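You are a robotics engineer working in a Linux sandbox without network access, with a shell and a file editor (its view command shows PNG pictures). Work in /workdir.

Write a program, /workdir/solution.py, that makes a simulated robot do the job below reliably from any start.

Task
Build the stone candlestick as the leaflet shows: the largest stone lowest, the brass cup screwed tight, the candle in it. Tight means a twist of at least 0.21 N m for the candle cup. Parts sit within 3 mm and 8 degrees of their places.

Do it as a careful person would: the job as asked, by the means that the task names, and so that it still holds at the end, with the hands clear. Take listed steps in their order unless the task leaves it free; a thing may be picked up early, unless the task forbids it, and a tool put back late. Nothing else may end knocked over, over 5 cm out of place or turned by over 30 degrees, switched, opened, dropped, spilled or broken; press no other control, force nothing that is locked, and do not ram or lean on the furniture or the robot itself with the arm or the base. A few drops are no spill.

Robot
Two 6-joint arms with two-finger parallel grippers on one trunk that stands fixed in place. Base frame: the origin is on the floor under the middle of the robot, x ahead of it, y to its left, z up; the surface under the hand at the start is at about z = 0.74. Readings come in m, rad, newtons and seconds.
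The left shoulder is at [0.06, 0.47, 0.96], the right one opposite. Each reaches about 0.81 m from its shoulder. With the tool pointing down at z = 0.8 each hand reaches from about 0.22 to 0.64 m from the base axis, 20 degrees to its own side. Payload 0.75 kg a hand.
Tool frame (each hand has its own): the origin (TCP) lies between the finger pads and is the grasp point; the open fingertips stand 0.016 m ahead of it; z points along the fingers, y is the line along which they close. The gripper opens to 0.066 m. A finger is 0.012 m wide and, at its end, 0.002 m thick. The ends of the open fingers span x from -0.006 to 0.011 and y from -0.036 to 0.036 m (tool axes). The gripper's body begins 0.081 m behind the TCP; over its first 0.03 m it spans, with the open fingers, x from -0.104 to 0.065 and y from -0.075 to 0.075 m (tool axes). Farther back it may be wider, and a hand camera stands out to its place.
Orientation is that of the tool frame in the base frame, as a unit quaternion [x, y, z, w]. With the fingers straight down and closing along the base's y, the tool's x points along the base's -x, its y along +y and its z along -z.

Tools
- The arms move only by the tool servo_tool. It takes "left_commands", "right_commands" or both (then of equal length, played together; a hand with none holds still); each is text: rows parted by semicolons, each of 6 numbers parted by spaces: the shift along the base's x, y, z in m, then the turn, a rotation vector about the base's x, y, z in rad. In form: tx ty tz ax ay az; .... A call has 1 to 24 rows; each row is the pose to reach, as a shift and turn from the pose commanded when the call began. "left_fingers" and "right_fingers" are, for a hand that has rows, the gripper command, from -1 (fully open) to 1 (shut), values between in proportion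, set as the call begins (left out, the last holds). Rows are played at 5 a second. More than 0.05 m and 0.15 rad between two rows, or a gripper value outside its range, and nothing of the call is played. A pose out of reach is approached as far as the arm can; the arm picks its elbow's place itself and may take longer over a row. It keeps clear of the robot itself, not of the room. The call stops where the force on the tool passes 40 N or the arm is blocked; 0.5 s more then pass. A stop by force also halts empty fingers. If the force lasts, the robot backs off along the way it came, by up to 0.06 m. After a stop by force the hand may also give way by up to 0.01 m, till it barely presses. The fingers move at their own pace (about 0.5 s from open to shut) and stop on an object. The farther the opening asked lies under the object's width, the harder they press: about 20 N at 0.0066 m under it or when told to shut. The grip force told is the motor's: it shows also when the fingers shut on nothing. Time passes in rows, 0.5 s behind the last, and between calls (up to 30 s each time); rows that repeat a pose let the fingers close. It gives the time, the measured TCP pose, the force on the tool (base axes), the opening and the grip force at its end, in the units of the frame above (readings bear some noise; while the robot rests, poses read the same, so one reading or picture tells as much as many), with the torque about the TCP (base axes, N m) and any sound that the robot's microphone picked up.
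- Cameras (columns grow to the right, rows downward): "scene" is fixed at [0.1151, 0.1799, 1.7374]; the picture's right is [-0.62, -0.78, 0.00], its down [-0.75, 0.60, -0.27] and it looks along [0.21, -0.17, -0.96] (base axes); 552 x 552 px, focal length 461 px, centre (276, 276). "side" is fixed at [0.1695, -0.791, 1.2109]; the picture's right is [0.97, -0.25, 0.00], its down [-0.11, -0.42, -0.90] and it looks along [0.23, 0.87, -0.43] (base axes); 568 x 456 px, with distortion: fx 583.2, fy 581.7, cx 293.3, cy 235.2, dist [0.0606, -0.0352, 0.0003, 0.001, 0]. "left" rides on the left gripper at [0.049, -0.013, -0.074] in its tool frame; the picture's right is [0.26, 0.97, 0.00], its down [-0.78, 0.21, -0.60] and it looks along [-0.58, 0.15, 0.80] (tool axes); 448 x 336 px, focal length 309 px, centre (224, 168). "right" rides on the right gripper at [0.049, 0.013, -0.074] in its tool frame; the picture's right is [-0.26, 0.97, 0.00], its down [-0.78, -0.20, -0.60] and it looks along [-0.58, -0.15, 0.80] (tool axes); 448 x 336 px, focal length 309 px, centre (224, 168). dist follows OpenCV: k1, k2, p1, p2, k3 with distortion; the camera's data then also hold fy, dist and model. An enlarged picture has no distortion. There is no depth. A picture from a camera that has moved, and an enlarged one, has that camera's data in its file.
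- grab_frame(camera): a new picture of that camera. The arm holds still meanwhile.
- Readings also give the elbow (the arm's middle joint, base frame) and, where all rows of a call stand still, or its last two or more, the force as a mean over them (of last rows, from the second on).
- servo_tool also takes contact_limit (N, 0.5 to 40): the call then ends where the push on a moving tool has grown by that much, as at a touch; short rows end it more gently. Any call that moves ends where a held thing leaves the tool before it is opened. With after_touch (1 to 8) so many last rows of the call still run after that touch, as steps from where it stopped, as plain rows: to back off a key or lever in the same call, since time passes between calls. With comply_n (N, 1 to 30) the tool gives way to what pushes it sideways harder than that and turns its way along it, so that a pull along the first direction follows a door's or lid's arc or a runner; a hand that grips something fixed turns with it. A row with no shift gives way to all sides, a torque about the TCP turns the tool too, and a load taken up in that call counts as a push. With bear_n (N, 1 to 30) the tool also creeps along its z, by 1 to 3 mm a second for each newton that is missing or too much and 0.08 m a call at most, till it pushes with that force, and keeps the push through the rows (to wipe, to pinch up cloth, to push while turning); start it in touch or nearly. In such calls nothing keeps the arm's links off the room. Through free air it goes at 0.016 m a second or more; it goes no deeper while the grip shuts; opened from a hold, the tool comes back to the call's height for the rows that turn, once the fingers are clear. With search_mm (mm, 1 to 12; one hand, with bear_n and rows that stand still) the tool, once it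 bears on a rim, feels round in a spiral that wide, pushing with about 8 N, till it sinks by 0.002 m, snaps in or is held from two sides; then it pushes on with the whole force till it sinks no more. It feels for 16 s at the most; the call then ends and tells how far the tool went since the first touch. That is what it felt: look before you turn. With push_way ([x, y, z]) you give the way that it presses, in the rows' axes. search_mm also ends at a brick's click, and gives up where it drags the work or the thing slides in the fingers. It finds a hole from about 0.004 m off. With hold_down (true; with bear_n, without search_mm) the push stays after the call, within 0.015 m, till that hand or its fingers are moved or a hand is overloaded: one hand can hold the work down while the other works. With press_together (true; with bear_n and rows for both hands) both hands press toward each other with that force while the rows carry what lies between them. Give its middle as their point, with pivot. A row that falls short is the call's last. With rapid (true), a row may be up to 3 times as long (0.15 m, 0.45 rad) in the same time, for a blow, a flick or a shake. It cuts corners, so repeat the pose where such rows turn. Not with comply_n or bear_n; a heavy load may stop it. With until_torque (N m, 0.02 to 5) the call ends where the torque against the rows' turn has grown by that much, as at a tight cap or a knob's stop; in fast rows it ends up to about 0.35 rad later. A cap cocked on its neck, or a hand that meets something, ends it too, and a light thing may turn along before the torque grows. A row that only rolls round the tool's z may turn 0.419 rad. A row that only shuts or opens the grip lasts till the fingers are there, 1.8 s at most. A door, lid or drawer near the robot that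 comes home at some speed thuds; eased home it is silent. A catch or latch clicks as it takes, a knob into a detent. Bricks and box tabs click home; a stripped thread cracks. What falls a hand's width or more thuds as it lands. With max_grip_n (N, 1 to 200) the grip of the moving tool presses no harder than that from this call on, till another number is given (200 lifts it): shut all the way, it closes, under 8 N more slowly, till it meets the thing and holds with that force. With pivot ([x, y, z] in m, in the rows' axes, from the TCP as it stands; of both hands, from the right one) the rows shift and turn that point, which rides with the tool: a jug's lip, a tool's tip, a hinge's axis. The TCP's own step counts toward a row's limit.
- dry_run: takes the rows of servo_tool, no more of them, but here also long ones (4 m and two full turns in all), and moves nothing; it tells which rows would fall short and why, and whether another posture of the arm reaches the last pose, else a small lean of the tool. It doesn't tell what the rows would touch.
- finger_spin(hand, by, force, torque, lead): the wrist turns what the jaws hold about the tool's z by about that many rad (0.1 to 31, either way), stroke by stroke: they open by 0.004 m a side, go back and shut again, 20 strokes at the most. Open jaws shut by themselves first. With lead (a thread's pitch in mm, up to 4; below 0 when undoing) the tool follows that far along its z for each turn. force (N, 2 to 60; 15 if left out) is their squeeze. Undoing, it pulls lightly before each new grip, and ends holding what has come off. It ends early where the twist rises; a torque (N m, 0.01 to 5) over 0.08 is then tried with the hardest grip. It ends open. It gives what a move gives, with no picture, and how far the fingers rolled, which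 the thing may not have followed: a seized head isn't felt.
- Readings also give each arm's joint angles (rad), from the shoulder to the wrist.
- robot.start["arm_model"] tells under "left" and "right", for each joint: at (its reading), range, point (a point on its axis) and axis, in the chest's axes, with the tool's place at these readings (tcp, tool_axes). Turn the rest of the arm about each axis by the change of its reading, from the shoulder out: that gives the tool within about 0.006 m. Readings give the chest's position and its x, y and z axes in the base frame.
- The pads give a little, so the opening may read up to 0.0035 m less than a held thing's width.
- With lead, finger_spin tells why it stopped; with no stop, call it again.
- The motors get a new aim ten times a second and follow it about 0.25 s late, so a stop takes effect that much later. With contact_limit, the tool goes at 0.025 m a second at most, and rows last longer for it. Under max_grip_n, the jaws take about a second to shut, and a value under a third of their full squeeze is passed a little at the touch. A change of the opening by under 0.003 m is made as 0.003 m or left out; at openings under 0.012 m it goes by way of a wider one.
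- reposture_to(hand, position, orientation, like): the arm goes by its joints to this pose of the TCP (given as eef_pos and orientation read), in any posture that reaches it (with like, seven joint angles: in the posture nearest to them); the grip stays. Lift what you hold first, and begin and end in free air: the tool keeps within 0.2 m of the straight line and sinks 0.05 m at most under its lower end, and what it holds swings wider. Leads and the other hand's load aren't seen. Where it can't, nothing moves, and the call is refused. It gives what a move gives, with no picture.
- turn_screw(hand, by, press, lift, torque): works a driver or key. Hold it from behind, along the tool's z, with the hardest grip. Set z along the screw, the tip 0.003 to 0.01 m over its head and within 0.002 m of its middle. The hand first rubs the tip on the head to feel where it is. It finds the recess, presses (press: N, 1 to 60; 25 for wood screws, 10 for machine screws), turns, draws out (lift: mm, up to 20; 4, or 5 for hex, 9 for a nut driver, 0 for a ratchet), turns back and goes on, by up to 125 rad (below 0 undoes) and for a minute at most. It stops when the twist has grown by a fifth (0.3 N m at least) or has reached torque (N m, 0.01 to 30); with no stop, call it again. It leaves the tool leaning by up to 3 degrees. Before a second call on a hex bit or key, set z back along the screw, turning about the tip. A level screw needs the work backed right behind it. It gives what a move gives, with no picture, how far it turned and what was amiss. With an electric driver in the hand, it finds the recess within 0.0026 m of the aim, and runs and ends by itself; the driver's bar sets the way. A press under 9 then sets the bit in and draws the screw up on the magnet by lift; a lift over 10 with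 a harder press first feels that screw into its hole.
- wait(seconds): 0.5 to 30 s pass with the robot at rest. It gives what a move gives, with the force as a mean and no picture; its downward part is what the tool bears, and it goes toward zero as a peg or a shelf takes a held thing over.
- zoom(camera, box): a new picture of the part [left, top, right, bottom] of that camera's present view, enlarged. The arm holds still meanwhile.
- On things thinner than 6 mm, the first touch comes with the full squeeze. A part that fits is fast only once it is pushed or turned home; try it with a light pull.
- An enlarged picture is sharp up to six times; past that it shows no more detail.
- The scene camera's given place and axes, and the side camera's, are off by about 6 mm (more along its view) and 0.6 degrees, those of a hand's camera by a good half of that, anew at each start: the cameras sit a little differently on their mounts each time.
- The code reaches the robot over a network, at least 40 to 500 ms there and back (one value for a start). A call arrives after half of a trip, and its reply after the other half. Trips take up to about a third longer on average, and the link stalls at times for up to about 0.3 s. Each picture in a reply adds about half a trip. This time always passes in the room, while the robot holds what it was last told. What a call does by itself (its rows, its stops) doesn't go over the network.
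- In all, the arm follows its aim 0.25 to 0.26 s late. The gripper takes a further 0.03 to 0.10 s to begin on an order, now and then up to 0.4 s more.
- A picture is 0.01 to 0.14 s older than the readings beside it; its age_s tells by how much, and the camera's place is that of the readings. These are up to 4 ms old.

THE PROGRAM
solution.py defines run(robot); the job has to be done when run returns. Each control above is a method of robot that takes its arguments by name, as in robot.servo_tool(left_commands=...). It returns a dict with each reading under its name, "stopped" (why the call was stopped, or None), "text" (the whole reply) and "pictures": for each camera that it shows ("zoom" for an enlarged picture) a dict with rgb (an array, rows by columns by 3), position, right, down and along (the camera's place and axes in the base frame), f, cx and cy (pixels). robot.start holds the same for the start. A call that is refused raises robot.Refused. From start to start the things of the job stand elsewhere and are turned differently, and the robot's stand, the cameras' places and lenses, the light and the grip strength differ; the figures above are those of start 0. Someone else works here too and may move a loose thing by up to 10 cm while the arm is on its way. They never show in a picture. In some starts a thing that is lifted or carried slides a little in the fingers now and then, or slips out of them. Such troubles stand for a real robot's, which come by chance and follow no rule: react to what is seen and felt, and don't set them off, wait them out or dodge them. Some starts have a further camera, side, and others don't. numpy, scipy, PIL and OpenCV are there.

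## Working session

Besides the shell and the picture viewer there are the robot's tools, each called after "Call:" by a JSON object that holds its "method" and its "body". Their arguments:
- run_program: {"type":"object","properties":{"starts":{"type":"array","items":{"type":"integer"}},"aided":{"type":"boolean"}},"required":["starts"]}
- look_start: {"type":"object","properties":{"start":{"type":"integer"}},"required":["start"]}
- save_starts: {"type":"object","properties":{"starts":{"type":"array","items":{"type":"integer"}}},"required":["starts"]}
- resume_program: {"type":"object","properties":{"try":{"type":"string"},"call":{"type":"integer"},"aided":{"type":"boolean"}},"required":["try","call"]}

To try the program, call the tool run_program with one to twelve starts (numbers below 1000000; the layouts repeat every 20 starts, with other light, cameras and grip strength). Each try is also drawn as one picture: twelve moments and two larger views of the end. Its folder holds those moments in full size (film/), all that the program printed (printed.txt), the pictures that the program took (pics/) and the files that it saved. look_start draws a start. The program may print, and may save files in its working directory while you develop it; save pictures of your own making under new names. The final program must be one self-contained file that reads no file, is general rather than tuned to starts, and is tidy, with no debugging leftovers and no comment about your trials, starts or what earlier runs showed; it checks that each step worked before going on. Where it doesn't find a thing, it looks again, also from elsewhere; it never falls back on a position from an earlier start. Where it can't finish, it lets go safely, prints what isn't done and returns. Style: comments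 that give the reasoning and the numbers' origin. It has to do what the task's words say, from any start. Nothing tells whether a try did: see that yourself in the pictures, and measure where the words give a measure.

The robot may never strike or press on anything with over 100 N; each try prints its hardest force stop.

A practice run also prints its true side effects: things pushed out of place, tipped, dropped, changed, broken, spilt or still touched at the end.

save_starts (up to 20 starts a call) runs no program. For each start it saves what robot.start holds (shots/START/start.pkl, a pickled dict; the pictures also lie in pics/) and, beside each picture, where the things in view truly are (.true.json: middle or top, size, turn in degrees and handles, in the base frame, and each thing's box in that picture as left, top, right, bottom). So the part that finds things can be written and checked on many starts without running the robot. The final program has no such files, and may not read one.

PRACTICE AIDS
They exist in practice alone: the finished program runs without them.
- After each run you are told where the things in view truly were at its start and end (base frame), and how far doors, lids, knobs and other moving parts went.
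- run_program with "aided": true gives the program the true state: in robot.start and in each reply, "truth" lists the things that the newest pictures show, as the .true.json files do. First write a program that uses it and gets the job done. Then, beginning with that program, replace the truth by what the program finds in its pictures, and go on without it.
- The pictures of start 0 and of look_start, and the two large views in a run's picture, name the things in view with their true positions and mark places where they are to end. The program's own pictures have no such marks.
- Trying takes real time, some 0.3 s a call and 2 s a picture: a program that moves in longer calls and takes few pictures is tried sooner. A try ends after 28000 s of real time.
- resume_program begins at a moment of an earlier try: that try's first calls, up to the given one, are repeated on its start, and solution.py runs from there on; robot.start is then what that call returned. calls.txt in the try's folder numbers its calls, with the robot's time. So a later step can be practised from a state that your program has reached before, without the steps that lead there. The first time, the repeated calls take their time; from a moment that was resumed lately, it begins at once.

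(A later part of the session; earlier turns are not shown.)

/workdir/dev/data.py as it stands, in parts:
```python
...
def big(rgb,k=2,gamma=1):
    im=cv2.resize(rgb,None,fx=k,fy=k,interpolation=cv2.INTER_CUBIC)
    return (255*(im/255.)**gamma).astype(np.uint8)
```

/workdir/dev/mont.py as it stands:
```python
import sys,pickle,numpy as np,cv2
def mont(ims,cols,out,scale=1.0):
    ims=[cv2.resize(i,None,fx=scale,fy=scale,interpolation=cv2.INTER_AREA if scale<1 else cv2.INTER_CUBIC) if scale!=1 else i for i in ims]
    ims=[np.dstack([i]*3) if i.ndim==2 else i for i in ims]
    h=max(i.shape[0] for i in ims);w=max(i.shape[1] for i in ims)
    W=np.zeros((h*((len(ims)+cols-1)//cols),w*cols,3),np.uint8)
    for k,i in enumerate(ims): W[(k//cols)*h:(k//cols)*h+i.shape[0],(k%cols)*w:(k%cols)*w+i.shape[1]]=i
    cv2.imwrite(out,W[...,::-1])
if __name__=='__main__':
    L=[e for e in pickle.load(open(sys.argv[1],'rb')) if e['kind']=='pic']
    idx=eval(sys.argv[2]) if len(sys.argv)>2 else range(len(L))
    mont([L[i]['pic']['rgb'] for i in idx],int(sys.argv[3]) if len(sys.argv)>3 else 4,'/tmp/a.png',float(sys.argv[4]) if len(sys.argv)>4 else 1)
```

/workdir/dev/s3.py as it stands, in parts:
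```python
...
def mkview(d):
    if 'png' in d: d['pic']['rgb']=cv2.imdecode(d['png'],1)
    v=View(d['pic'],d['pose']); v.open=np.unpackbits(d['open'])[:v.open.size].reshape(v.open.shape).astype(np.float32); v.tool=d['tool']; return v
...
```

```bash
cd /workdir && cat src/g_job.py
```

```text
# ------------------------------------------------------------------------------------------------- the job
SHORT = 0.008       # how far a part may slide down the rod by itself, where the hand has no room to follow


class Job:
    def __init__(self, robot):
        self.robot, self.scene = robot, Scene(robot)
        self.plinth, self.parts = self.scene.plinth, self.scene.parts
        self.left, self.right = self.arms = [Arm(robot, side, self.scene) for side in ("left", "right")]
        self.left.other, self.right.other = self.right, self.left
        self.gauged = {}                # for each arm, where the plinth stood when it was gauged

    # ---- the stack

    def seat(self, part):
        """The height of a part's foot when it is in place."""
        return TABLE + PLINTH_TOP + sum(lower.rise for lower in self.parts[:self.parts.index(part)])

    def entry(self, part):
        """The height of its foot when it first meets the rod, or the candle's when it meets the cup."""
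        cup = self.parts[-2]
        return self.seat(cup) + 2 * cup.half[2] if part.name == "candle" else TABLE + ROD_TOP

    def on_axis(self, part, foot, yaw=0.0):
        """A part's pose, upright on the rod's axis, with its foot at this height."""
        return frame([*self.plinth.pose[:2, 3], foot + part.half[2]], turn(z=yaw))

    def seating(self, arm, part, grip, short=0.002):
        """The cost of bringing a part to so far short of its place with this grip, and the best heading for it."""
        tool = inverse(grip)
        if part.name == "cup" and lean(tool @ frame(axes=DOWN)) > 0.06:
            return np.inf, 0.0          # the wrist has to spin it about its own axis
        obstacles = self.scene.obstacles(part)
        straight = arm.bearing(self.plinth.pose[:3, 3]) - heading(tool @ frame(axes=DOWN))
        return least((0.5 * abs(off) + effort(arm, [self.on_axis(part, foot, straight + off) @ tool for foot in (
            self.entry(part) + 0.02, self.seat(part) + short)], opening(part), obstacles), straight + off)
            for off in (0, -0.4, 0.4, -0.9, 0.9, np.pi))

    # ---- watching

    def post(self, arm):
        """Where an idle arm stands to watch the rod from the side, out of the other one's way."""
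        aim, obstacles = self.plinth.pose[:3, 3] + UP * 0.1, self.scene.obstacles()
        poses = [(abs(pitch - 0.45) + abs(off) + 3 * (0.44 - distance),
                  aimed(arm, aim, distance, turn(z=arm.bearing(aim) + off) @ turn(y=-pitch) @ DOWN))
                 for pitch in (0.45, 0.3, 0.15) for off in (0, -0.25, 0.25) for distance in (0.44, 0.38, 0.33)]
        return least((cost + effort(arm, [pose], WIDE_OPEN, obstacles, 0.02), pose) for cost, pose in poses)[1]

    def stand_by(self, arm, busy=None):
        """Sends an arm to its post, or further off if the other one has work to do near that."""
        post = self.post(arm) if arm in self.gauged else None
        if post is None or (busy is not None and norm(post[:2, 3] - busy[:2]) < 0.25):
            arm.park()
        elif norm(arm.pose[:3, 3] - post[:3, 3]) > 0.03:
            arm.fingers(WIDE_OPEN)
            arm.travel(post, 0.02)

    def watch(self, watcher):
        """A view of the whole candlestick, set right by the plinth in it."""
        plinth, worker = self.plinth, watcher.other
        top = ROD_TOP + 0.05 + 0.08 * self.parts[-2].built
        view = watcher.look(carry(plinth.pose, np.vstack([plinth.shape.corners, box((-0.04, -0.04, top), (0.04, 0.04, top))])))
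        if norm(worker.pose[:2, 3] - plinth.pose[:2, 3]) < 0.1:
            worker.hide_in(view)
        unmasked = view.open.copy()
        for part in self.parts:
            if part.built or part is worker.held:
                view.hide(carry(part.pose if part.built else worker.pose @ worker.grip, part.skin))
        fit = Fit(plinth.shape, plinth.pose, [view], [0.001] * 3 + [0.002, 0.002, 0.05], 0.005)
        trace('  watch', round(fit.match, 2), st(plinth.pose, fit.pose))  # dev
        if fit.match < 0.45 or norm(fit.pose[:2, 3] - plinth.pose[:2, 3]) > 0.004:
            keep('plinth', view, fit=fit.pose)  # dev
            raise Trouble("the plinth is not where it was")
        view.open, view.slip = unmasked, fit.pose[:3, 3] - plinth.pose[:3, 3]
        view.pose = shifted(view.pose, -view.slip)
        return view

    def sight(self, arm):
        """Measures a held part from two sides.  Its own hand's camera is poor at distance, and that is the very
        direction which the watching one sees from the side."""
        own, side = in_hand(arm), self.watch(arm.other)
        guess = own.tool @ arm.grip
        fit = Fit(arm.held.shape, guess, [own, side], [0.002] * 3 + [0.02] * 3, 0.003, PLAY / 2)
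        trace('  sight', np.round(fit.matches, 2), st(guess, fit.pose), 'foot', mm(carry(fit.pose, -UP * arm.held.half[2]) - self.plinth.pose[:3, 3] - UP * ROD_TOP), 'lean', np.degrees(lean(fit.pose)).round(1))  # dev
        keep('side', side, part=arm.held.name, fit=fit.pose)  # dev
        arm.grip = inverse(own.tool) @ fit.pose
        return fit.pose

    def in_place(self, part, watcher, yaws):
        """Whether a part is seen on the stack; if so it counts as built."""
        view = self.watch(watcher)
        wood = wood_tone(view)
        fits = [Fit(part.shape, self.on_axis(part, self.seat(part), yaw), [view],
                    [0.0005, 0.0005, 0.002, 0.02, 0.02, 0.3], 0.003, PLAY / 2) for yaw in yaws]
        fit = max((part.rate(each, view, wood) for each in fits), key=lambda each: each.merit)
        trace('  in place', round(fit.match, 2), round(fit.merit, 2), st(self.on_axis(part, self.seat(part), yaws[0]), fit.pose))  # dev
        keep('placed', view, part=part.name, fit=fit.pose)  # dev
        if fit.merit > 0.25:
            part.pose, part.built = fit.pose, True
            self.plinth.shape.built = min(self.seat(part) + 2 * part.half[2] - TABLE, ROD_TOP)
        return part.built

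    # ---- fetching

    def best_hold(self, part, onward=True):
        """The cost, arm and grip for taking a part; with onward, one that also puts it on is much preferred."""
        obstacles, seatings, choices = self.scene.obstacles(part), {}, []
        for arm, (cost, slant, grip) in itertools.product(self.arms, list(holds(part))):
            # Beside a board's edge the fingertips may have to stay higher; 4 mm of that still leaves them a bite.
            tool = part.pose @ inverse(grip)
            lift = max(0.0016 - arm.room(tool, opening(part), obstacles[:0]), 0)
            tool, cost = shifted(tool, UP * lift), cost + 200 * lift
            cost += effort(arm, [shifted(tool, UP * height) for height in (0, 0.02, 0.04)], opening(part), obstacles)
            if np.isfinite(cost) and lift < 0.004:
                grip = inverse(tool) @ part.pose
                if onward and (arm, slant) not in seatings:
                    seatings[arm, slant] = min(self.seating(arm, part, grip)[0], 10)
                twist = abs(wrap(heading(tool @ frame(axes=DOWN)) - arm.bearing(tool[:3, 3])))
                choices.append((cost + 0.1 * twist + seatings.get((arm, slant), 0), arm, grip))
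        return least(choices)

    def pick(self, part, onward=True):
        """Takes a part from where it lies and returns the arm that holds it."""
        hold = self.best_hold(part, onward)
        arm = hold[1] if hold else min(self.arms, key=lambda each: norm(each.chain.shoulder - part.pose[:3, 3]))
        self.make_ready(arm, part)
        views = examine(arm, part)
        hold = self.best_hold(part, onward)
        if hold is None:
            raise Trouble(f"no hand can take the {part.name} where it lies")
        if hold[1] is not arm:
            arm = hold[1]
            self.make_ready(arm, part)
            views = examine(arm, part)
            hold = self.best_hold(part, onward)
        trace(' take', part.name, arm.side, 'cost', round(hold[0], 2), 'slant', np.degrees(lean(inverse(hold[2]) @ frame(axes=DOWN))).round())  # dev
        take(arm, part, hold[2], views)
        return arm

    def make_ready(self, arm, part):
        if arm not in self.gauged:
            self.gauge(arm)
        self.stand_by(arm.other, part.pose[:3, 3])

    def gauge(self, arm):
        self.gauged.pop(arm, None)
        arm.other.park()
        arm.fingers(WIDE_OPEN)
        misses = gauge(arm)
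        trace('gauge', arm.side, misses, np.degrees(arm.errors.values[:6]))  # dev
        self.gauged[arm] = self.plinth.pose

    def put_down(self, arm, keep_clear=False):
        """Lays the held part on free, level ground, turned so that it can be taken from there to the rod."""
        part, scene = arm.held, self.scene
        taken = np.any([scene.footprint(other) for other in [self.plinth] + self.parts if other.pose is not None], 0)
        taken |= keep_clear
        level = ~grown(scene.boards, 0.7 * part.half[0] + 0.006) | ~grown(~scene.boards, 0.7 * part.half[0] + 0.006)
        free = level & ~grown(taken | ~scene.ground, part.half[0] + 0.015) & (GRID[..., 0] > 0.28)
        # The best place is near, neither cramped nor at full stretch, and leaves the hand room on every side.
        costs = (norm(GRID - arm.pose[:2, 3]) + 3 * np.abs(norm(GRID - arm.chain.shoulder[:2]) - 0.5)
                 + 3 * disc_mean(taken, 0.1) + np.where(free, 0, np.inf))
        obstacles, choices = scene.obstacles(part), []
        while np.isfinite(costs.min()) and (len(choices) < 4 or least(choices)[0] > 10 and len(choices) < 40):
            spot = GRID[np.unravel_index(costs.argmin(), costs.shape)]
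            cost, costs[norm(GRID - spot) < 0.05] = costs.min(), np.inf
            straight = arm.bearing(np.r_[spot, 0]) - heading(inverse(arm.grip) @ frame(axes=DOWN))
            for off in (0, -0.8, 0.8, -1.57, 1.57) if isinstance(part.shape, Stone) else (0,):
                part.pose = frame([*spot, scene.floor(spot) + part.half[2]], turn(z=straight + off))
                tools = [shifted(part.pose @ inverse(arm.grip), UP * height) for height in (0.004, 0.03)]
                here = effort(arm, tools, opening(part), obstacles)
                if np.isfinite(here):
                    choices.append((cost + here + 0.2 * abs(off) + (self.best_hold(part) or [20])[0], part.pose))
        part.pose = None
        if not choices:
            raise Trouble(f"there is no room to put the {part.name} down")
        rest = least(choices)[1]
        trace(' put down', part.name, mm(rest[:3, 3]), 'cost', round(least(choices)[0], 1), len(choices))  # dev
        self.stand_by(arm.other, rest[:3, 3])
        arm.travel(shifted(rest @ inverse(arm.grip), UP * 0.025))
        in_hand(arm)
        arm.steer(shifted(rest @ inverse(arm.grip), UP * 0.006), 0.004, 2, 0.008)
        # 2 mm too far: the soft joints make that a touch of 2 N.
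        self.sink(arm, (arm.pose @ arm.grip)[2, 3] - rest[2, 3] + 0.002, 0.003)
        release(arm)
        part.pose = rest
        arm.steer(shifted(arm.pose, UP * 0.035), 0.008)

    def fetch(self, part):
        """Gets a part into a hand in such a way that it can be put on, by way of another place if need be."""
        for _ in range(3):
            arm = self.pick(part)
            if np.isfinite(self.seating(arm, part, arm.grip, SHORT)[0]):
                return arm
            self.put_down(arm)
        raise Trouble(f"no hand can bring the {part.name} to the rod")

    # ---- the plinth

    def good_spot(self):
        """Where the plinth should stand, the strip that it sweeps on its way there, and the stones in that.

        The cup is spun with the tool upright, which an arm can do to 0.56 m from its shoulder; the other parts
        go on with the hand slanted, to 0.66 m.  The cup and the other fittings lie on the right.
        """
        plinth, scene = self.plinth, self.scene
        near, far = (norm(GRID - arm.chain.shoulder[:2]) for arm in (self.right, self.left))
        costs = (np.maximum(near - 0.535, 0) / 0.02) ** 2 + (np.maximum(far - 0.6, 0) / 0.05) ** 2
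        here = plinth.pose[:2, 3]
        loose = [part for part in self.parts if not part.built and part.pose is not None]
        prints, walls = [scene.footprint(part) for part in loose], grown(scene.boards | ~scene.ground, 0.006)
        corners = carry(plinth.pose, plinth.shape.corners * 1.06)
        walls &= ~grown(cells_within(corners), 0.008)
        choices = [(costs[cell_of(here)] - 1, here, None, [])]
        for spot in GRID[::5, ::5][(costs < costs[cell_of(here)] - 1)[::5, ::5] & (costs < 6)[::5, ::5]]:
            moved = corners + np.r_[spot - here, 0]
            strip = cells_within(np.vstack([corners, moved]))
            if spot[0] > 0.33 and not (strip & walls).any():
                strip = grown(strip, 0.008) | grown(cells_within(moved), 0.025)
                blocking = [part for part, cells in zip(loose, prints) if (cells & strip).any()]
                if all(isinstance(part.shape, Stone) for part in blocking):
                    choices.append((costs[cell_of(spot)] + 3 * norm(spot - here) + 0.7 * len(blocking),
                                    spot, strip, blocking))
        return least(choices)[1:]

    def slide(self, spot):
        """Draws the plinth along the table by its rod, held low so that it does not tip."""
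        plinth, obstacles = self.plinth, self.scene.obstacles(self.plinth)
        height = max(0.065, plinth.shape.built + 0.015)

        def tool_at(arm, place, pitch):
            axes = turn(z=arm.bearing(np.r_[place, 0])) @ turn(y=-pitch) @ DOWN
            return frame([*place, TABLE + height], axes)

        def tools(arm, pitch):
            first = tool_at(arm, plinth.pose[:2, 3], pitch)
            return [shifted(first, np.r_[spot - plinth.pose[:2, 3], 0] * share) for share in (0, 0.5, 1)]

        cost, arm, pitch = least((effort(arm, tools(arm, pitch), 0.03, obstacles) + abs(pitch - 0.6), arm, pitch)
                                 for arm in self.arms for pitch in (0.6, 0.7, 0.8))
        trace('slide', arm.side, round(cost, 2), pitch, mm(plinth.pose[:2, 3]), mm(spot))  # dev
        if not np.isfinite(cost):
            raise Trouble("no hand can draw the plinth nearer")
        if arm not in self.gauged:
            self.gauge(arm)
        arm.other.park()
        start, _, end = tools(arm, pitch)
        back = -0.06 * unit(start[:3, 2] * [1, 1, 0]) + UP * 0.02
        arm.fingers(WIDE_OPEN)
        arm.travel(shifted(start, back))
        view = arm.look()
        fit = Fit(plinth.shape, plinth.pose, [view], plinth.doubt(0.003, 0.003), 0.005)
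        trace(' rod', round(fit.match, 2), st(plinth.pose, fit.pose))  # dev
        keep('rod', view, fit=fit.pose)  # dev
        if fit.match < 0.4:
            raise Trouble("the plinth is not where it was")
        arm.steer(start, 0.002, stride=0.008)
        arm.fingers(0.0)
        trace(' gap', mm(arm.gap))  # dev
        held = 0.003 < arm.gap < 0.012
        if held:
            arm.steer(end, 0.005, 2, stride=0.005)
        arm.fingers(WIDE_OPEN)
        arm.steer(shifted(arm.pose, back), 0.008)
        plinth.pose = shifted(plinth.pose, np.r_[spot - plinth.pose[:2, 3], 0] * held)
        self.look_round()

    def prepare(self):
        """Has the plinth within reach of both arms, and both gauged on it where it now stands."""
        for _ in range(8):
            spot, strip, blocking = self.good_spot()
            trace('spot', mm(spot), [part.name for part in blocking])  # dev
            if blocking:
                self.put_down(self.pick(blocking[0], onward=False), strip)
            elif strip is not None:
                self.slide(spot)
            else:
                break
        for arm in self.arms:
            if arm not in self.gauged or norm(self.gauged[arm][:3, 3] - self.plinth.pose[:3, 3]) > 0.002:
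                self.gauge(arm)

    def look_round(self):
        """Parks the arms and finds everything anew."""
        for arm in self.arms:
            arm.park()
        self.scene.survey(held=self.left.held or self.right.held)
        trace('survey', [part.name for part in [self.plinth] + self.parts if part.pose is None])  # dev

    # ---- building

    def start_on(self, arm):
        """One try at getting the held part onto the rod's tip, or the candle into the cup's mouth."""
        part, entry = arm.held, self.entry(arm.held)

        def tool(foot):
            cost, yaw = self.seating(arm, part, arm.grip, SHORT)
            if not np.isfinite(cost):
                raise Trouble(f"the {part.name} has turned too far in the fingers")
            return self.on_axis(part, foot, yaw) @ inverse(arm.grip)

        if norm(tool(entry)[:2, 3] - arm.pose[:2, 3]) > 0.02:
            arm.travel(tool(entry + 0.03))
            in_hand(arm)
        arm.steer(tool(entry + 0.014), 0.002, stride=0.006)
        self.sight(arm)
        arm.land(tool(entry + 0.004), carry(arm.grip, -UP * part.half[2]))
        depth = min(entry - self.seat(part), 0.018) if part.name != "cup" else 0.003
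        self.sink(arm, depth + 0.005, 0.001)
        foot = carry(self.sight(arm), -UP * part.half[2])
        if foot[2] < entry - depth + 0.004 and norm(foot[:2] - self.plinth.pose[:2, 3]) < 0.003:
            return True
        trace('  MISSED')  # dev
        arm.steer(shifted(arm.pose, UP * (entry + 0.03 - foot[2])), 0.004, stride=0.006)
        in_hand(arm)
        return False

    def put_on(self, arm):
        """Lowers the held part to its place, lets go, and checks that it is there."""
        part = arm.held
        entry, seat = self.entry(part), self.seat(part)
        self.stand_by(arm.other)
        if not any(self.start_on(arm) for _ in range(4)):
            raise Trouble(f"the {part.name} does not go on")
        if part.name == "cup":
            self.screw(arm)
        else:
            way, obstacles = (arm.pose @ arm.grip)[2, 3] - part.half[2] - seat, self.scene.obstacles(part)
            cramped = arm.room(shifted(arm.pose, -UP * (way - 0.002)), opening(part), obstacles) < 0.001
            self.sink(arm, way - SHORT if cramped else way + 0.002, 0.005)
            self.sight(arm)
        yaw = heading(arm.pose @ arm.grip)
        release(arm)
        arm.steer(shifted(arm.pose, UP * (max(entry, seat + 2 * part.half[2]) + 0.035 - arm.pose[2, 3])), 0.008, stride=0.01)
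        if not self.in_place(part, arm.other, [yaw]):
            raise Trouble(f"the {part.name} is not in its place")

    def sink(self, arm, depth, stride):
        """Straight down, without corrections: the rod leads the part now."""
        arm.follow(arm.straight(arm.pose, shifted(arm.pose, -UP * depth), stride))

    def screw(self, arm):
        for _ in range(3):
            reply = arm.note(self.robot.finger_spin(hand=arm.side, by=31, force=20, torque=0.3, lead=1.25))
            trace('  spin', reply["text"], reply['stopped'], list(reply), mm(arm.pose[:3, 3] - self.plinth.pose[:3, 3]))  # dev
            keep('spin', self.watch(arm.other))  # dev
            if reply["stopped"] or 'twist' in reply['text'] and 0:
                break

    def build(self):
        self.look_round()
        for part in self.parts:
            if part.built: continue  # dev
            trace('==', part.name)  # dev
            checkpoint(self)  # dev
            for _ in range(4):
                try:
                    self.prepare()
                    self.put_on(self.fetch(part))
                    break
                except Trouble as trouble:
                    trace('TROUBLE', trouble)  # dev
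                    if self.left.held or self.right.held or part.pose is None:
                        raise
                    self.look_round()
            else:
                raise Trouble("gave up")
        for arm in self.arms:
            arm.park()
```

```bash
cd /workdir && cat dev/s4.py dev/s3.py dev/learn.py dev/mkparts.py dev/x7.py dev/v6.py dev/off.py; ls runs | tail -30; ls start0/pics
```

```text
from learn import *
from s3 import mkview,SZ
import glob
D0=pickle.load(open('dev/stoneviews.pkl','rb')); ims=[]; M={}
def learn2(S,groups,reaches,reg=0.03):
    """groups: pose prior doubt views[(view,k)] ; each view gets its own small offset"""
    n=len(POWERS); deg=POWERS.sum(1); nv=sum(len(g['views']) for g in groups)
    for g in groups: g.setdefault('off',[np.zeros(6) for v in g['views']])
    for reach in reaches:
        N=n+4+6*len(groups)+6*nv; H=np.zeros((N,N)); b=np.zeros(N); q=n+4+6*len(groups); allr=[]
        for i,g in enumerate(groups):
            gi=n+4+6*i+np.arange(6); pr=1/np.square(g['doubt']); H[gi,gi]+=pr; b[gi]+=pr*step_between(g['pose'],g['prior']); g['res']=[]
            for j,v in enumerate(g['views']):
                P=nudged(g['pose'],g['off'][j]); eye=carry(inverse(P),v.eye); X,Nl,K=S.outline(eye); R=P[:3,:3]
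                A=X@R.T; Nw=Nl@R.T; px,fa,sc=v.sites(A+P[:3,3],Nw); rp=max(2,round(reach/1000*np.median(sc))); o,c=v.edges(px,fa,K,rp); ok=sample(v.open,px)>.99
                Js=np.zeros((len(X),n+4)); m=K==RIM; Js[m,:n]=S.terms(Nl[m]); h=~m; out=unit(X[h]*[1,1,0])
                Js[h,n]=(Nl[h]*out).sum(1); Js[h,n+1]=Nl[h,2]; Js[h,n+2:]=Nl[h,2:3]*X[h,:2]
                Jp=np.c_[Nw,np.cross(A,Nw)]; J=np.c_[Js,Jp,Jp]; w=np.clip((c-.01)/.03,0,1)*ok/np.maximum(.5/sc,.00012)**2/(1+(o/(rp/3))**2)*g.get('w',1)
                vi=q+np.arange(6); q+=6; idx=np.r_[np.arange(n+4),gi,vi]; H[np.ix_(idx,idx)]+=J.T@(J*w[:,None]); b[idx]+=J.T@(w*o/sc)
                pr=1/np.square(g['slack']); H[vi,vi]+=pr; b[vi]-=pr*g['off'][j]; g['res'].append(np.percentile(np.r_[0,abs((o/sc)[ok&m])],[50,90])*1000)
        pr=1/(reg*np.where(deg<=3,2,1))**2; H[np.arange(n),np.arange(n)]+=pr; b[:n]-=pr*S.factors
        # poles
        for z in (1,-1):
            d=np.array([[0,0,z*1.]]); T=S.terms(d)[0]; w=1/.00015**2; H[:n,:n]+=w*np.outer(T,T); b[:n]+=w*T*(S.half[2]-S.reach(d)[0])
        pm=1/np.array([.001,.002,.1,.1])**2; j=n+np.arange(4); H[j,j]+=pm; b[j[2:]]-=1/.01**2*S.mouth[2:]; H[j[2:],j[2:]]+=1/.01**2
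        x=np.linalg.solve(H,b); S.factors=S.factors+x[:n]; S.mouth=S.mouth+x[n:n+4]; q=n+4+6*len(groups)
        for i,g in enumerate(groups):
            g['pose']=nudged(g['pose'],x[n+4+6*i:n+10+6*i])
            for j in range(len(g['views'])): g['off'][j]=g['off'][j]+x[q:q+6]; q+=6
    print('mouth',S.mouth*[1000,1000,57,57],'ext',1000*S.reach(np.vstack([np.eye(3),-np.eye(3)])))
if __name__=='__main__':
  for k,x in D0.items():
    h=np.array(SZ[k])/2000; S=Stone(h,np.zeros(len(POWERS)),[.0045,h[2]-.001,0,0]); G=[]
    for s,pic,pose,op,t in x:
        if t['tilt']: continue
        v=View(pic,pose); v.open=op.astype(np.float32)
        P=frame([*t['centre'][:2],np.mean(t['foot_top_z'])],turn(z=np.radians(t['yaw'])))
        G.append(dict(views=[v],pose=P,prior=P,doubt=[.002,.002,.0005,.002,.002,.008],slack=[1e-5]*6,s=s,w=.5))
    n0=len(G)
    for s in (14,15):
        L=[d for d in pickle.load(open(f'runs/009_start{s}/dev.pkl','rb')) if d.get('part')==k+' stone']
        if not L or (s==14 and k=='white'): continue
        t=L[0]['truth']; P=L[0]['guess'].copy(); P[:3,:3]=turn(z=np.radians(t['yaw'])); P[2,3]=np.mean(t['foot_top_z']); V=[mkview(d) for d in L]
        f=Fit(S,P,V,[.005,.005,.001,.01,.01,.01],.006)
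        G.append(dict(views=V,pose=f.pose,prior=P,doubt=[.005,.005,.001,.004,.004,.008],slack=[.0003]*3+[.002]*3,s=s))
    learn2(S,G,(5,5,4,4,3,3,2.5,2,2,1.5,1,1,.7,.5,.5)); M[k]=S
    print(k,np.median([g['res'][0] for g in G[:n0]],0))
    for g in G[n0:]: print('  ',step_between(g['prior'],g['pose'])*[1000,1000,1000,57,57,57],np.ravel(g['res']),np.abs(g['off']).max(0)*[1000,1000,1000,57,57,57]); ims+=[draw(S,nudged(g['pose'],o),v,2,crop=190) for v,o in zip(g['views'][::2],g['off'][::2])]
  pickle.dump({k:(S.half,S.factors,S.mouth) for k,S in M.items()},open('dev/stones1.pkl','wb'))
  mont(ims[:15],5,'/tmp/a.png')
from learn import *
import sol
SZ=dict(grey=(86,55,24),white=(75,52,22),red=(66,46,21),tan=(56,42,19),black=(46,37,18))
M0=pickle.load(open('dev/stones0.pkl','rb'))
def mkview(d):
    if 'png' in d: d['pic']['rgb']=cv2.imdecode(d['png'],1)
    v=View(d['pic'],d['pose']); v.open=np.unpackbits(d['open'])[:v.open.size].reshape(v.open.shape).astype(np.float32); v.tool=d['tool']; return v
if __name__=='__main__':
  ims=[]
  for s in (14,15):
    D=pickle.load(open(f'runs/009_start{s}/dev.pkl','rb'))
    for k in SZ:
        L=[d for d in D if d.get('part')==k+' stone']
        if not L or (s==14 and k=='white'): continue
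        S=Stone(*M0[k]); V=[mkview(d) for d in L]; t=L[0]['truth']; P0,T0=L[0]['plinth']
        g=L[0]['guess'].copy(); g[:3,:3]=turn(z=np.radians(t['yaw'])); g[2,3]=np.mean(t['foot_top_z'])
        f=Fit(S,g,V,[.005]*3+[.05,.05,.1],.006)
        print(s,k,round(f.match,2),(f.pose[:3,3]-g[:3,3])*1000,np.degrees(step_between(g,f.pose)[3:]))
        for v in V:
            h=Fit(S,f.pose,[v],[.003]*3+[.05]*3,.002); d=step_between(f.pose,h.pose); print('    ',round(h.match,2),d[:3]*1000,np.degrees(d[3:]),'along',(d[:3]@unit(f.pose[:3,3]-v.eye)*1000).round(1), 'el',np.degrees(np.arcsin(unit(v.eye-f.pose[:3,3])[2])).round())
        ims+=[draw(S,f.pose,v,2,crop=190) for v in V[::2]]
  mont(ims[:15],5,'/tmp/a.png')
from data import *
from sol import *
def learn(S,items,reaches,reg=0.03,verbose=True):
    """items: dicts view, pose, prior, doubt; refines S (Stone) and poses jointly"""
    n=len(POWERS); deg=POWERS.sum(1)
    for reach in reaches:
        N=n+4+6*len(items); H=np.zeros((N,N)); b=np.zeros(N); res=[]; hres=[]
        for i,it in enumerate(items):
            v=it['view']; P=it['pose']; eye=carry(inverse(P),v.eye); X,Nl,K=S.outline(eye); R=P[:3,:3]
            A=X@R.T; Nw=Nl@R.T; px,fa,sc=v.sites(A+P[:3,3],Nw); o,c=v.edges(px,fa,K,reach*it.get('k',1)); ok=sample(v.open,px)>.99
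            Js=np.zeros((len(X),n+4)); m=K==RIM; Js[m,:n]=S.terms(Nl[m]); h=~m; out=unit(X[h]*[1,1,0])
            Js[h,n]=(Nl[h]*out).sum(1); Js[h,n+1]=Nl[h,2]; Js[h,n+2:]=Nl[h,2:3]*X[h,:2]
            J=np.c_[Js,Nw,np.cross(A,Nw)]; w=np.clip((c-.01)/.03,0,1)*ok*(sc/.4/it.get('k',1))**2/(1+(o/it.get('k',1)/(reach/3))**2)
            idx=np.r_[np.arange(n+4),n+4+6*i+np.arange(6)]; H[np.ix_(idx,idx)]+=J.T@(J*w[:,None]); b[idx]+=J.T@(w*o/sc)
            j=idx[-6:]; pr=1/np.square(it['doubt']); H[j,j]+=pr; b[j]+=pr*step_between(P,it['prior']); res.append((o/sc)[ok&m]); hres.append((o/sc)[ok&h]); it['res']=np.median(abs(res[-1]))*1000
        pr=1/(reg*np.where(deg<=3,2,1))**2; H[np.arange(n),np.arange(n)]+=pr; b[:n]-=pr*S.factors
        pm=1/np.array([.001,.002,.1,.1])**2; j=n+np.arange(4); H[j,j]+=pm
        x=np.linalg.solve(H,b); S.factors=S.factors+x[:n]; S.mouth=S.mouth+x[n:n+4]
        for i,it in enumerate(items): it['pose']=nudged(it['pose'],x[n+4+6*i:n+10+6*i])
    if verbose: print('res mm',np.percentile(abs(np.concatenate(res)),[50,90])*1000,np.percentile(abs(np.concatenate(hres)),[50,90])*1000,'mouth',S.mouth*[1000,1000,57,57],'ext',1000*S.reach(np.vstack([np.eye(3),-np.eye(3)])))
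def draw(S,P,v,k=1,gamma=0.7,crop=None):
    im=big(v.rgb,k,gamma); X,N,K=S.outline(carry(inverse(P),v.eye)); uv=v.pixels(carry(P,X)); dots(im,uv,(255,0,255),k)
    if crop:
        c=(v.pixels(P[:3,3])*k).astype(int); im=cv2.copyMakeBorder(im,crop,crop,crop,crop,0); c=np.clip(c,0,[im.shape[1]-2*crop,im.shape[0]-2*crop]); im=im[c[1]:c[1]+2*crop,c[0]:c[0]+2*crop]
    return im
def learn_turned(sec,creases,items,reaches,free):
    sec=np.array(sec,float); n=sec.size
    for reach in reaches:
        S=Turned(sec,creases); N=n+6*len(items); H=np.zeros((N,N)); b=np.zeros(N); res=[]
        for i,it in enumerate(items):
            v=it['view']; P=it['pose']; X,Nl,K=S.outline(carry(inverse(P),v.eye)); R=P[:3,:3]
            A=X@R.T; Nw=Nl@R.T; px,fa,sc=v.sites(A+P[:3,3],Nw); o,c=v.edges(px,fa,K,reach); ok=sample(v.open,px)>.99
            rz=np.c_[norm(X[:,:2]),X[:,2]]; d=norm(rz[:,None]-S.section[None]); j=d.argmin(1); on=d.min(1)<1e-6
            Js=np.zeros((len(X),n)); r=np.arange(len(X)); Js[r,2*j]=(Nl*unit(X*[1,1,0])).sum(1)*(on|(abs(Nl[:,2])<.05)); Js[r,2*j+1]=Nl[:,2]*on
            J=np.c_[Js,Nw,np.cross(A,Nw)]; w=np.clip((c-.01)/.03,0,1)*ok*(sc/.4)**2/(1+(o/(reach/3))**2)
            idx=np.r_[np.arange(n),n+6*i+np.arange(6)]; H[np.ix_(idx,idx)]+=J.T@(J*w[:,None]); b[idx]+=J.T@(w*o/sc)
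            j=idx[-6:]; pr=1/np.square(it['doubt']); H[j,j]+=pr; b[j]+=pr*step_between(P,it['prior']); res.append((o/sc)[ok])
        H[np.arange(n),np.arange(n)]+=1/np.where(np.ravel(free),.0005,1e-6)**2
        x=np.linalg.solve(H,b); sec=sec+1000*x[:n].reshape(-1,2)
        for i,it in enumerate(items): it['pose']=nudged(it['pose'],x[n+6*i:n+6+6*i])
    print(np.percentile(abs(np.concatenate(res)),[50,90])*1000,sec.round(2).tolist()); return Turned(sec,creases)
import pickle,sys,textwrap,numpy as np
M=pickle.load(open(sys.argv[1],'rb'))
TONE=dict(grey=((-0.27,-0.10,-0.19),(0.15,0.05,0.06)),white=((0.14,-0.06,-0.11),(0.12,0.05,0.05)),red=((-0.68,0.47,0.0),(0.25,0.15,0.08)),tan=((-0.11,0.01,0.03),(0.15,0.05,0.06)),black=((-1.0,-0.08,-0.17),(0.25,0.08,0.08)))
o='''

def kit():
    """The plinth, and the parts in the leaflet's order.  Shapes and tones were measured from pictures of them."""
    def stone(name, tone, spread, half, mouth, factors):
        return Part(name, Stone(half, factors, mouth), tone, spread, half[2] + BOARD_HEIGHT / 2)

    brass = (-0.6, 0.15, 0.75), (0.9, 0.35, 0.3)
    return Part("plinth", Plinth(), (-0.65, -0.10, -0.19), (0.17, 0.06, 0.06), 0.0), [
'''
for k,(h,f,m) in M.items():
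    t=lambda v,d:'('+', '.join(f'{round(float(x),d):g}' for x in v)+')'
    o+=f'        stone("{k} stone", {t(TONE[k][0],2)}, {t(TONE[k][1],2)}, {t(h,4)},\n              {t(m,5)[:-1].rsplit(",",2)[0]}, {round(m[2],3):g}, {round(m[3],3):g}),\n'
    o+=textwrap.fill('('+', '.join(str(int(round(x*1000))) for x in f)+')),',118,initial_indent=' '*14,subsequent_indent=' '*15)+'\n'
o+='''        Part("collar", Turned([(4.35, -5), (13.9, -5), (13.9, 5), (4.35, 5)]),
             (-0.7, 0.22, 0.07), (0.25, 0.1, 0.08), 0.021),
        Part("drip dish", Turned([(4.35, -4.5), (25.3, -4.5), (27, 4.5), (25.3, 4.5), (24.2, -2.4), (4.35, -2.4)]),
             *brass, 0.0205, rise=0.0021),
        Part("cup", Turned([(0, -17), (8.8, -17), (8.8, -4.2), (14.1, -4.2), (14.2, 17), (10.75, 17), (10.75, -3),
                            (0, -3)]), *brass, 0.025, hold=0.006, rise=0.014),
        Part("candle", Turned([(0, -50), (10.45, -50), (10.45, 29), (3.1, 40.2), (0.7, 43), (0.7, 50), (0, 50)],
                              creases=False), (-0.9, 0.95, -0.24), (0.35, 0.25, 0.12), 0.058)]
'''
open('/workdir/src/c_vision2_kit.py','w').write(o)
import os
def shot(arm, part, pose, tag, **k):
    v = arm.look(carry(pose, part.skin) * 1.0 + 0.15 * (carry(pose, part.skin) - pose[:3, 3]))
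    if arm.other.held: arm.other.hide_in(v)
    keep(tag, v, part=part.name, fit=pose, **k); return v
def scan(job, part, rng):
    job.gauge(job.left); job.gauge(job.right); job.right.park()
    arm = min(job.arms, key=lambda a: norm(a.chain.shoulder - part.pose[:3, 3])); arm.other.park(); examine(arm, part); obs = job.scene.obstacles(); P = []
    for _ in range(1500):
        axes = turn(z=arm.bearing(part.pose[:3, 3]) + rng.uniform(-2.6, 2.6)) @ turn(y=-rng.uniform(-.6, .7)) @ DOWN
        p = aimed(arm, part.pose[:3, 3], rng.uniform(.17, .26), axes)
        if arm.strain(p) < .8 and p[2, 3] > .8: P.append(p)
    tr = np.array([p[:3, :3] @ arm.errors.mount[:3, 2] for p in P]); ap = 9 + norm(tr - tr.mean(0)); C = []
    while len(C) < 9 and ap.max() > 0:
        i = ap.argmax()
        if arm.room(P[i], WIDE_OPEN, obs) > .025: C.append(P[i]); ap = np.minimum(ap, norm(tr - tr[i]))
        ap[i] = 0
    for p in sorted(C, key=lambda p: arm.chain.angles(p)[5]): arm.travel(p, .02); shot(arm, part, part.pose, 'table')
    arm = job.pick(part, onward=False); w = arm.other
    sh = arm.chain.shoulder; Q = np.r_[(sh + .46 * unit(np.r_[.38, 0, sh[2]] - sh))[:2], .99]
    def own():
        shot(arm, part, arm.pose @ arm.grip, 'own', holder=arm.pose)
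        v = arm.look(carry(arm.pose @ arm.grip, UP * part.shape.mouth[1]) + box([-.007] * 3, [.007] * 3)); keep('mouth', v, part=part.name, fit=arm.pose @ arm.grip, holder=arm.pose)
    ws = [(w.strain(p) + abs(pt - .8), p) for pt in (.8, .7, .6, .5) for p in [aimed(w, Q, .3, turn(z=w.bearing(Q)) @ turn(y=-pt) @ DOWN)]]
    w.travel(least(ws)[1], .02); P = []
    for _ in range(800):
        axes = turn(*rng.uniform(-.75, .75, 2)) @ turn(z=arm.bearing(Q) + rng.uniform(-2.4, 2.4)) @ DOWN; p = frame(Q, axes)
        if arm.strain(p) < .8 and axes[:, 2] @ unit(w.errors.camera(w.reading)[:3, 3] - Q) > -.45: P.append(p)
    eye = w.errors.camera(w.reading)[:3, 3]; tr = np.array([unit(carry(inverse(p), eye)) for p in P]); ap = 9 + norm(tr - tr.mean(0)); C = []
    while len(C) < 14: i = ap.argmax(); C.append(P[i]); ap = np.minimum(ap, norm(tr - tr[i]))
    arm.travel(frame(Q, turn(z=arm.bearing(Q)) @ DOWN), .02); own()
    for p in sorted(C, key=lambda p: arm.chain.angles(p)[5]):
        arm.follow(arm.swing(arm.pose, p, .025)); shot(w, part, arm.pose @ arm.grip, 'scan', holder=arm.pose)
    own()
def main(job):
    N = int(os.getcwd().split('start')[-1]); rng = np.random.default_rng(N); job.look_round()
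    k = {4: 0, 5: 0, 3: 1, 10: 1, 16: 2, 1: 2, 7: 3, 19: 3, 12: 4, 6: 4}.get(N % 20)
    if k is not None: return scan(job, job.parts[k], rng)
    cup, candle = job.parts[-2:]; job.prepare()
    for p in job.parts[:-2]: p.built = True
    job.plinth.shape.built = PLINTH_TOP
    job.put_on(job.fetch(cup)); checkpoint(job); job.seat = lambda p: cup.pose[2, 3] - .017 + (.014 if p is candle else 0)
    job.put_on(job.fetch(candle)); job.left.park(); job.right.park()
from learn import *
from s3 import mkview
import sol
K={p.name:p for p in kit()[1]}; PL=kit()[0]
def show(path,sel=None,cols=4,k=1):
    D=pickle.load(open(path,'rb')); print([(i,d['tag']) for i,d in enumerate(D)]); ims=[]
    for i in (sel or range(len(D))):
        d=D[i]; v=mkview(d); im=draw((K[d['part']] if 'part' in d else PL).shape,d['fit'],v,k,0.8) if d.get('fit') is not None else big(v.rgb,k,0.8)
        cv2.putText(im,f"{i} {d['tag']}",(4,16),0,.5,(255,255,0),1); ims.append(im)
    mont(ims,cols,'/tmp/a.png')
if __name__=='__main__': show(sys.argv[1]+'/dev.pkl',eval(sys.argv[2]) if len(sys.argv)>2 else None)
"""offline scenes from the data set -> dev/scenes.pkl"""
from data import *
import sol
from sol import *
class Fake:
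    def __init__(s,n):
        s.start=pickle.load(open(f'shots/{n}/start.pkl','rb'))
def scene_of(n):
    r=Fake(n); sc=Scene(r); d=pickle.load(open('dev/scenes.pkl','rb'))[n]
    sc.boards,sc.ground,sc.clutter=d['maps']
    for p,q in zip([sc.plinth]+sc.parts,d['poses']): p.pose=q
    return r,sc,[Arm(r,s,sc) for s in ('left','right')]
def chart(sc,extra=None):
    im=np.full(GRID.shape[:2]+(3,),90,np.uint8); im[sc.ground]=(225,205,170); im[sc.boards]=(130,180,220)
    for p,c in zip([sc.plinth]+sc.parts,[(70,70,70),(130,130,140),(255,255,255),(170,60,50),(170,150,100),(0,0,0),(110,70,40),(200,160,0),(160,120,0),(220,0,40)]):
        if p.pose is not None: im[cells_within(carry(p.pose,p.skin))]=c
    for y in (.47,-.47):
        for r in (.56,.66): im[np.abs(norm(GRID-[.06,y])-r)<.001]=(0,150,0) if r<.6 else (255,0,0)
    if extra: extra(im)
    return np.ascontiguousarray(im[15:240,50:-50][::-1,::-1])
if __name__=='__main__':
    out={}
    for n in range(20):
        L=LOG(n); r=Fake(n); sc=Scene(r); T=[e for e in L if e.get('tag')=='tile']
        sc.tiles=lambda:[View(e['pic'],camera_pose(e['pic'])) for e in T]
        sc.survey(); out[n]=dict(maps=(sc.boards,sc.ground,sc.clutter),poses=[p.pose for p in [sc.plinth]+sc.parts]); print(n,[p.name for p in [sc.plinth]+sc.parts if p.pose is None],end=' ')
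    pickle.dump(out,open('dev/scenes.pkl','wb'))
    mont([chart(scene_of(n)[1]) for n in range(20)],4,'/tmp/a.png',0.85)
014_start4
015_start18
015_start4
016_start4
016_start5
016_start6
017_start0
017_start12
017_start14
017_start15
017_start16
017_start2
017_start3
017_start4
017_start5
017_start6
017_start8
017_start9
018_start1
018_start10
018_start12
018_start16
018_start18
018_start19
018_start3
018_start4
018_start5
018_start6
018_start7
018_start8
000_left.json
000_left.png
000_right.json
000_right.png
000_scene.json
000_scene.png
000_side.json
000_side.png
```

View /workdir/start0/pics/000_scene.png

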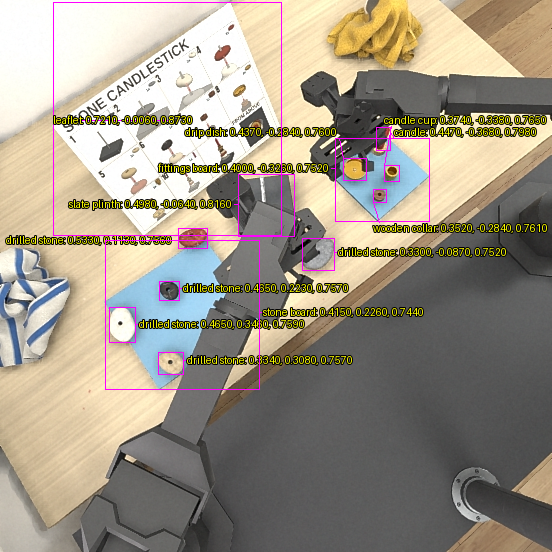

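```bash
cd /workdir && cat dev/data.py && cat > dev/v7.py <<'EOF'
from learn import *
from s3 import mkview
D=pickle.load(open(sys.argv[1]+'/dev.pkl','rb')); tags=sys.argv[2].split(',')
L=[d for d in D if d['tag'] in tags]; print(len(L),[(round(d['pic']['f'])) for d in L])
mont([big(mkview(d).rgb,1,0.8) for d in L][:12],4,'/tmp/a.png')
EOF
python3 dev/v7.py runs/018_start3 scan
```

```text
import sys,pickle,numpy as np,cv2
sys.path.insert(0,'/workdir/dev'); sys.path.insert(0,'/workdir')
from mont import mont
np.set_printoptions(precision=2,suppress=True,linewidth=200)
def LOG(s): return pickle.load(open(f'/workdir/runs/00{7 if s<10 else 8}_start{s}/log.pkl','rb'))
def short(t):
    n=t['name']
    if n=='drilled stone': return {86:'grey',75:'white',66:'red',56:'tan',46:'black'}[round(max(t['size'])*1000)]
    return {'slate plinth':'plinth','wooden collar':'collar','drip dish':'dish','candle cup':'cup','candle':'candle'}.get(n,n)
def truth(e): return {short(t):t for t in e['truth']}
def calib(s,side):
    from sol import Chain,Errors
    am,ch,mount,val=pickle.load(open('/workdir/dev/cal.pkl','rb'))[s,side]
    return Errors(Chain(am,ch),mount,val)
def handview(e,E):
    from sol import View,camera_pose,inverse
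    tool=E.true(camera_pose(e['pic'])@inverse(E.told_mount)); v=View(e['pic'],tool@E.mount); v.tool=tool; return v
def dots(im,uv,col=(255,0,0),k=1):
    for p in uv:
        if np.abs(p).max()<5000: cv2.circle(im,tuple(np.round((p*k-0.5)*16).astype(int).tolist()),16,col,-1,cv2.LINE_AA,4)
def big(rgb,k=2,gamma=1):
    im=cv2.resize(rgb,None,fx=k,fy=k,interpolation=cv2.INTER_CUBIC)
    return (255*(im/255.)**gamma).astype(np.uint8)
14 [1236, 1155, 1236, 1195, 1156, 1177, 1236, 1230, 1236, 1236, 1236, 1225, 1236, 1236]
```

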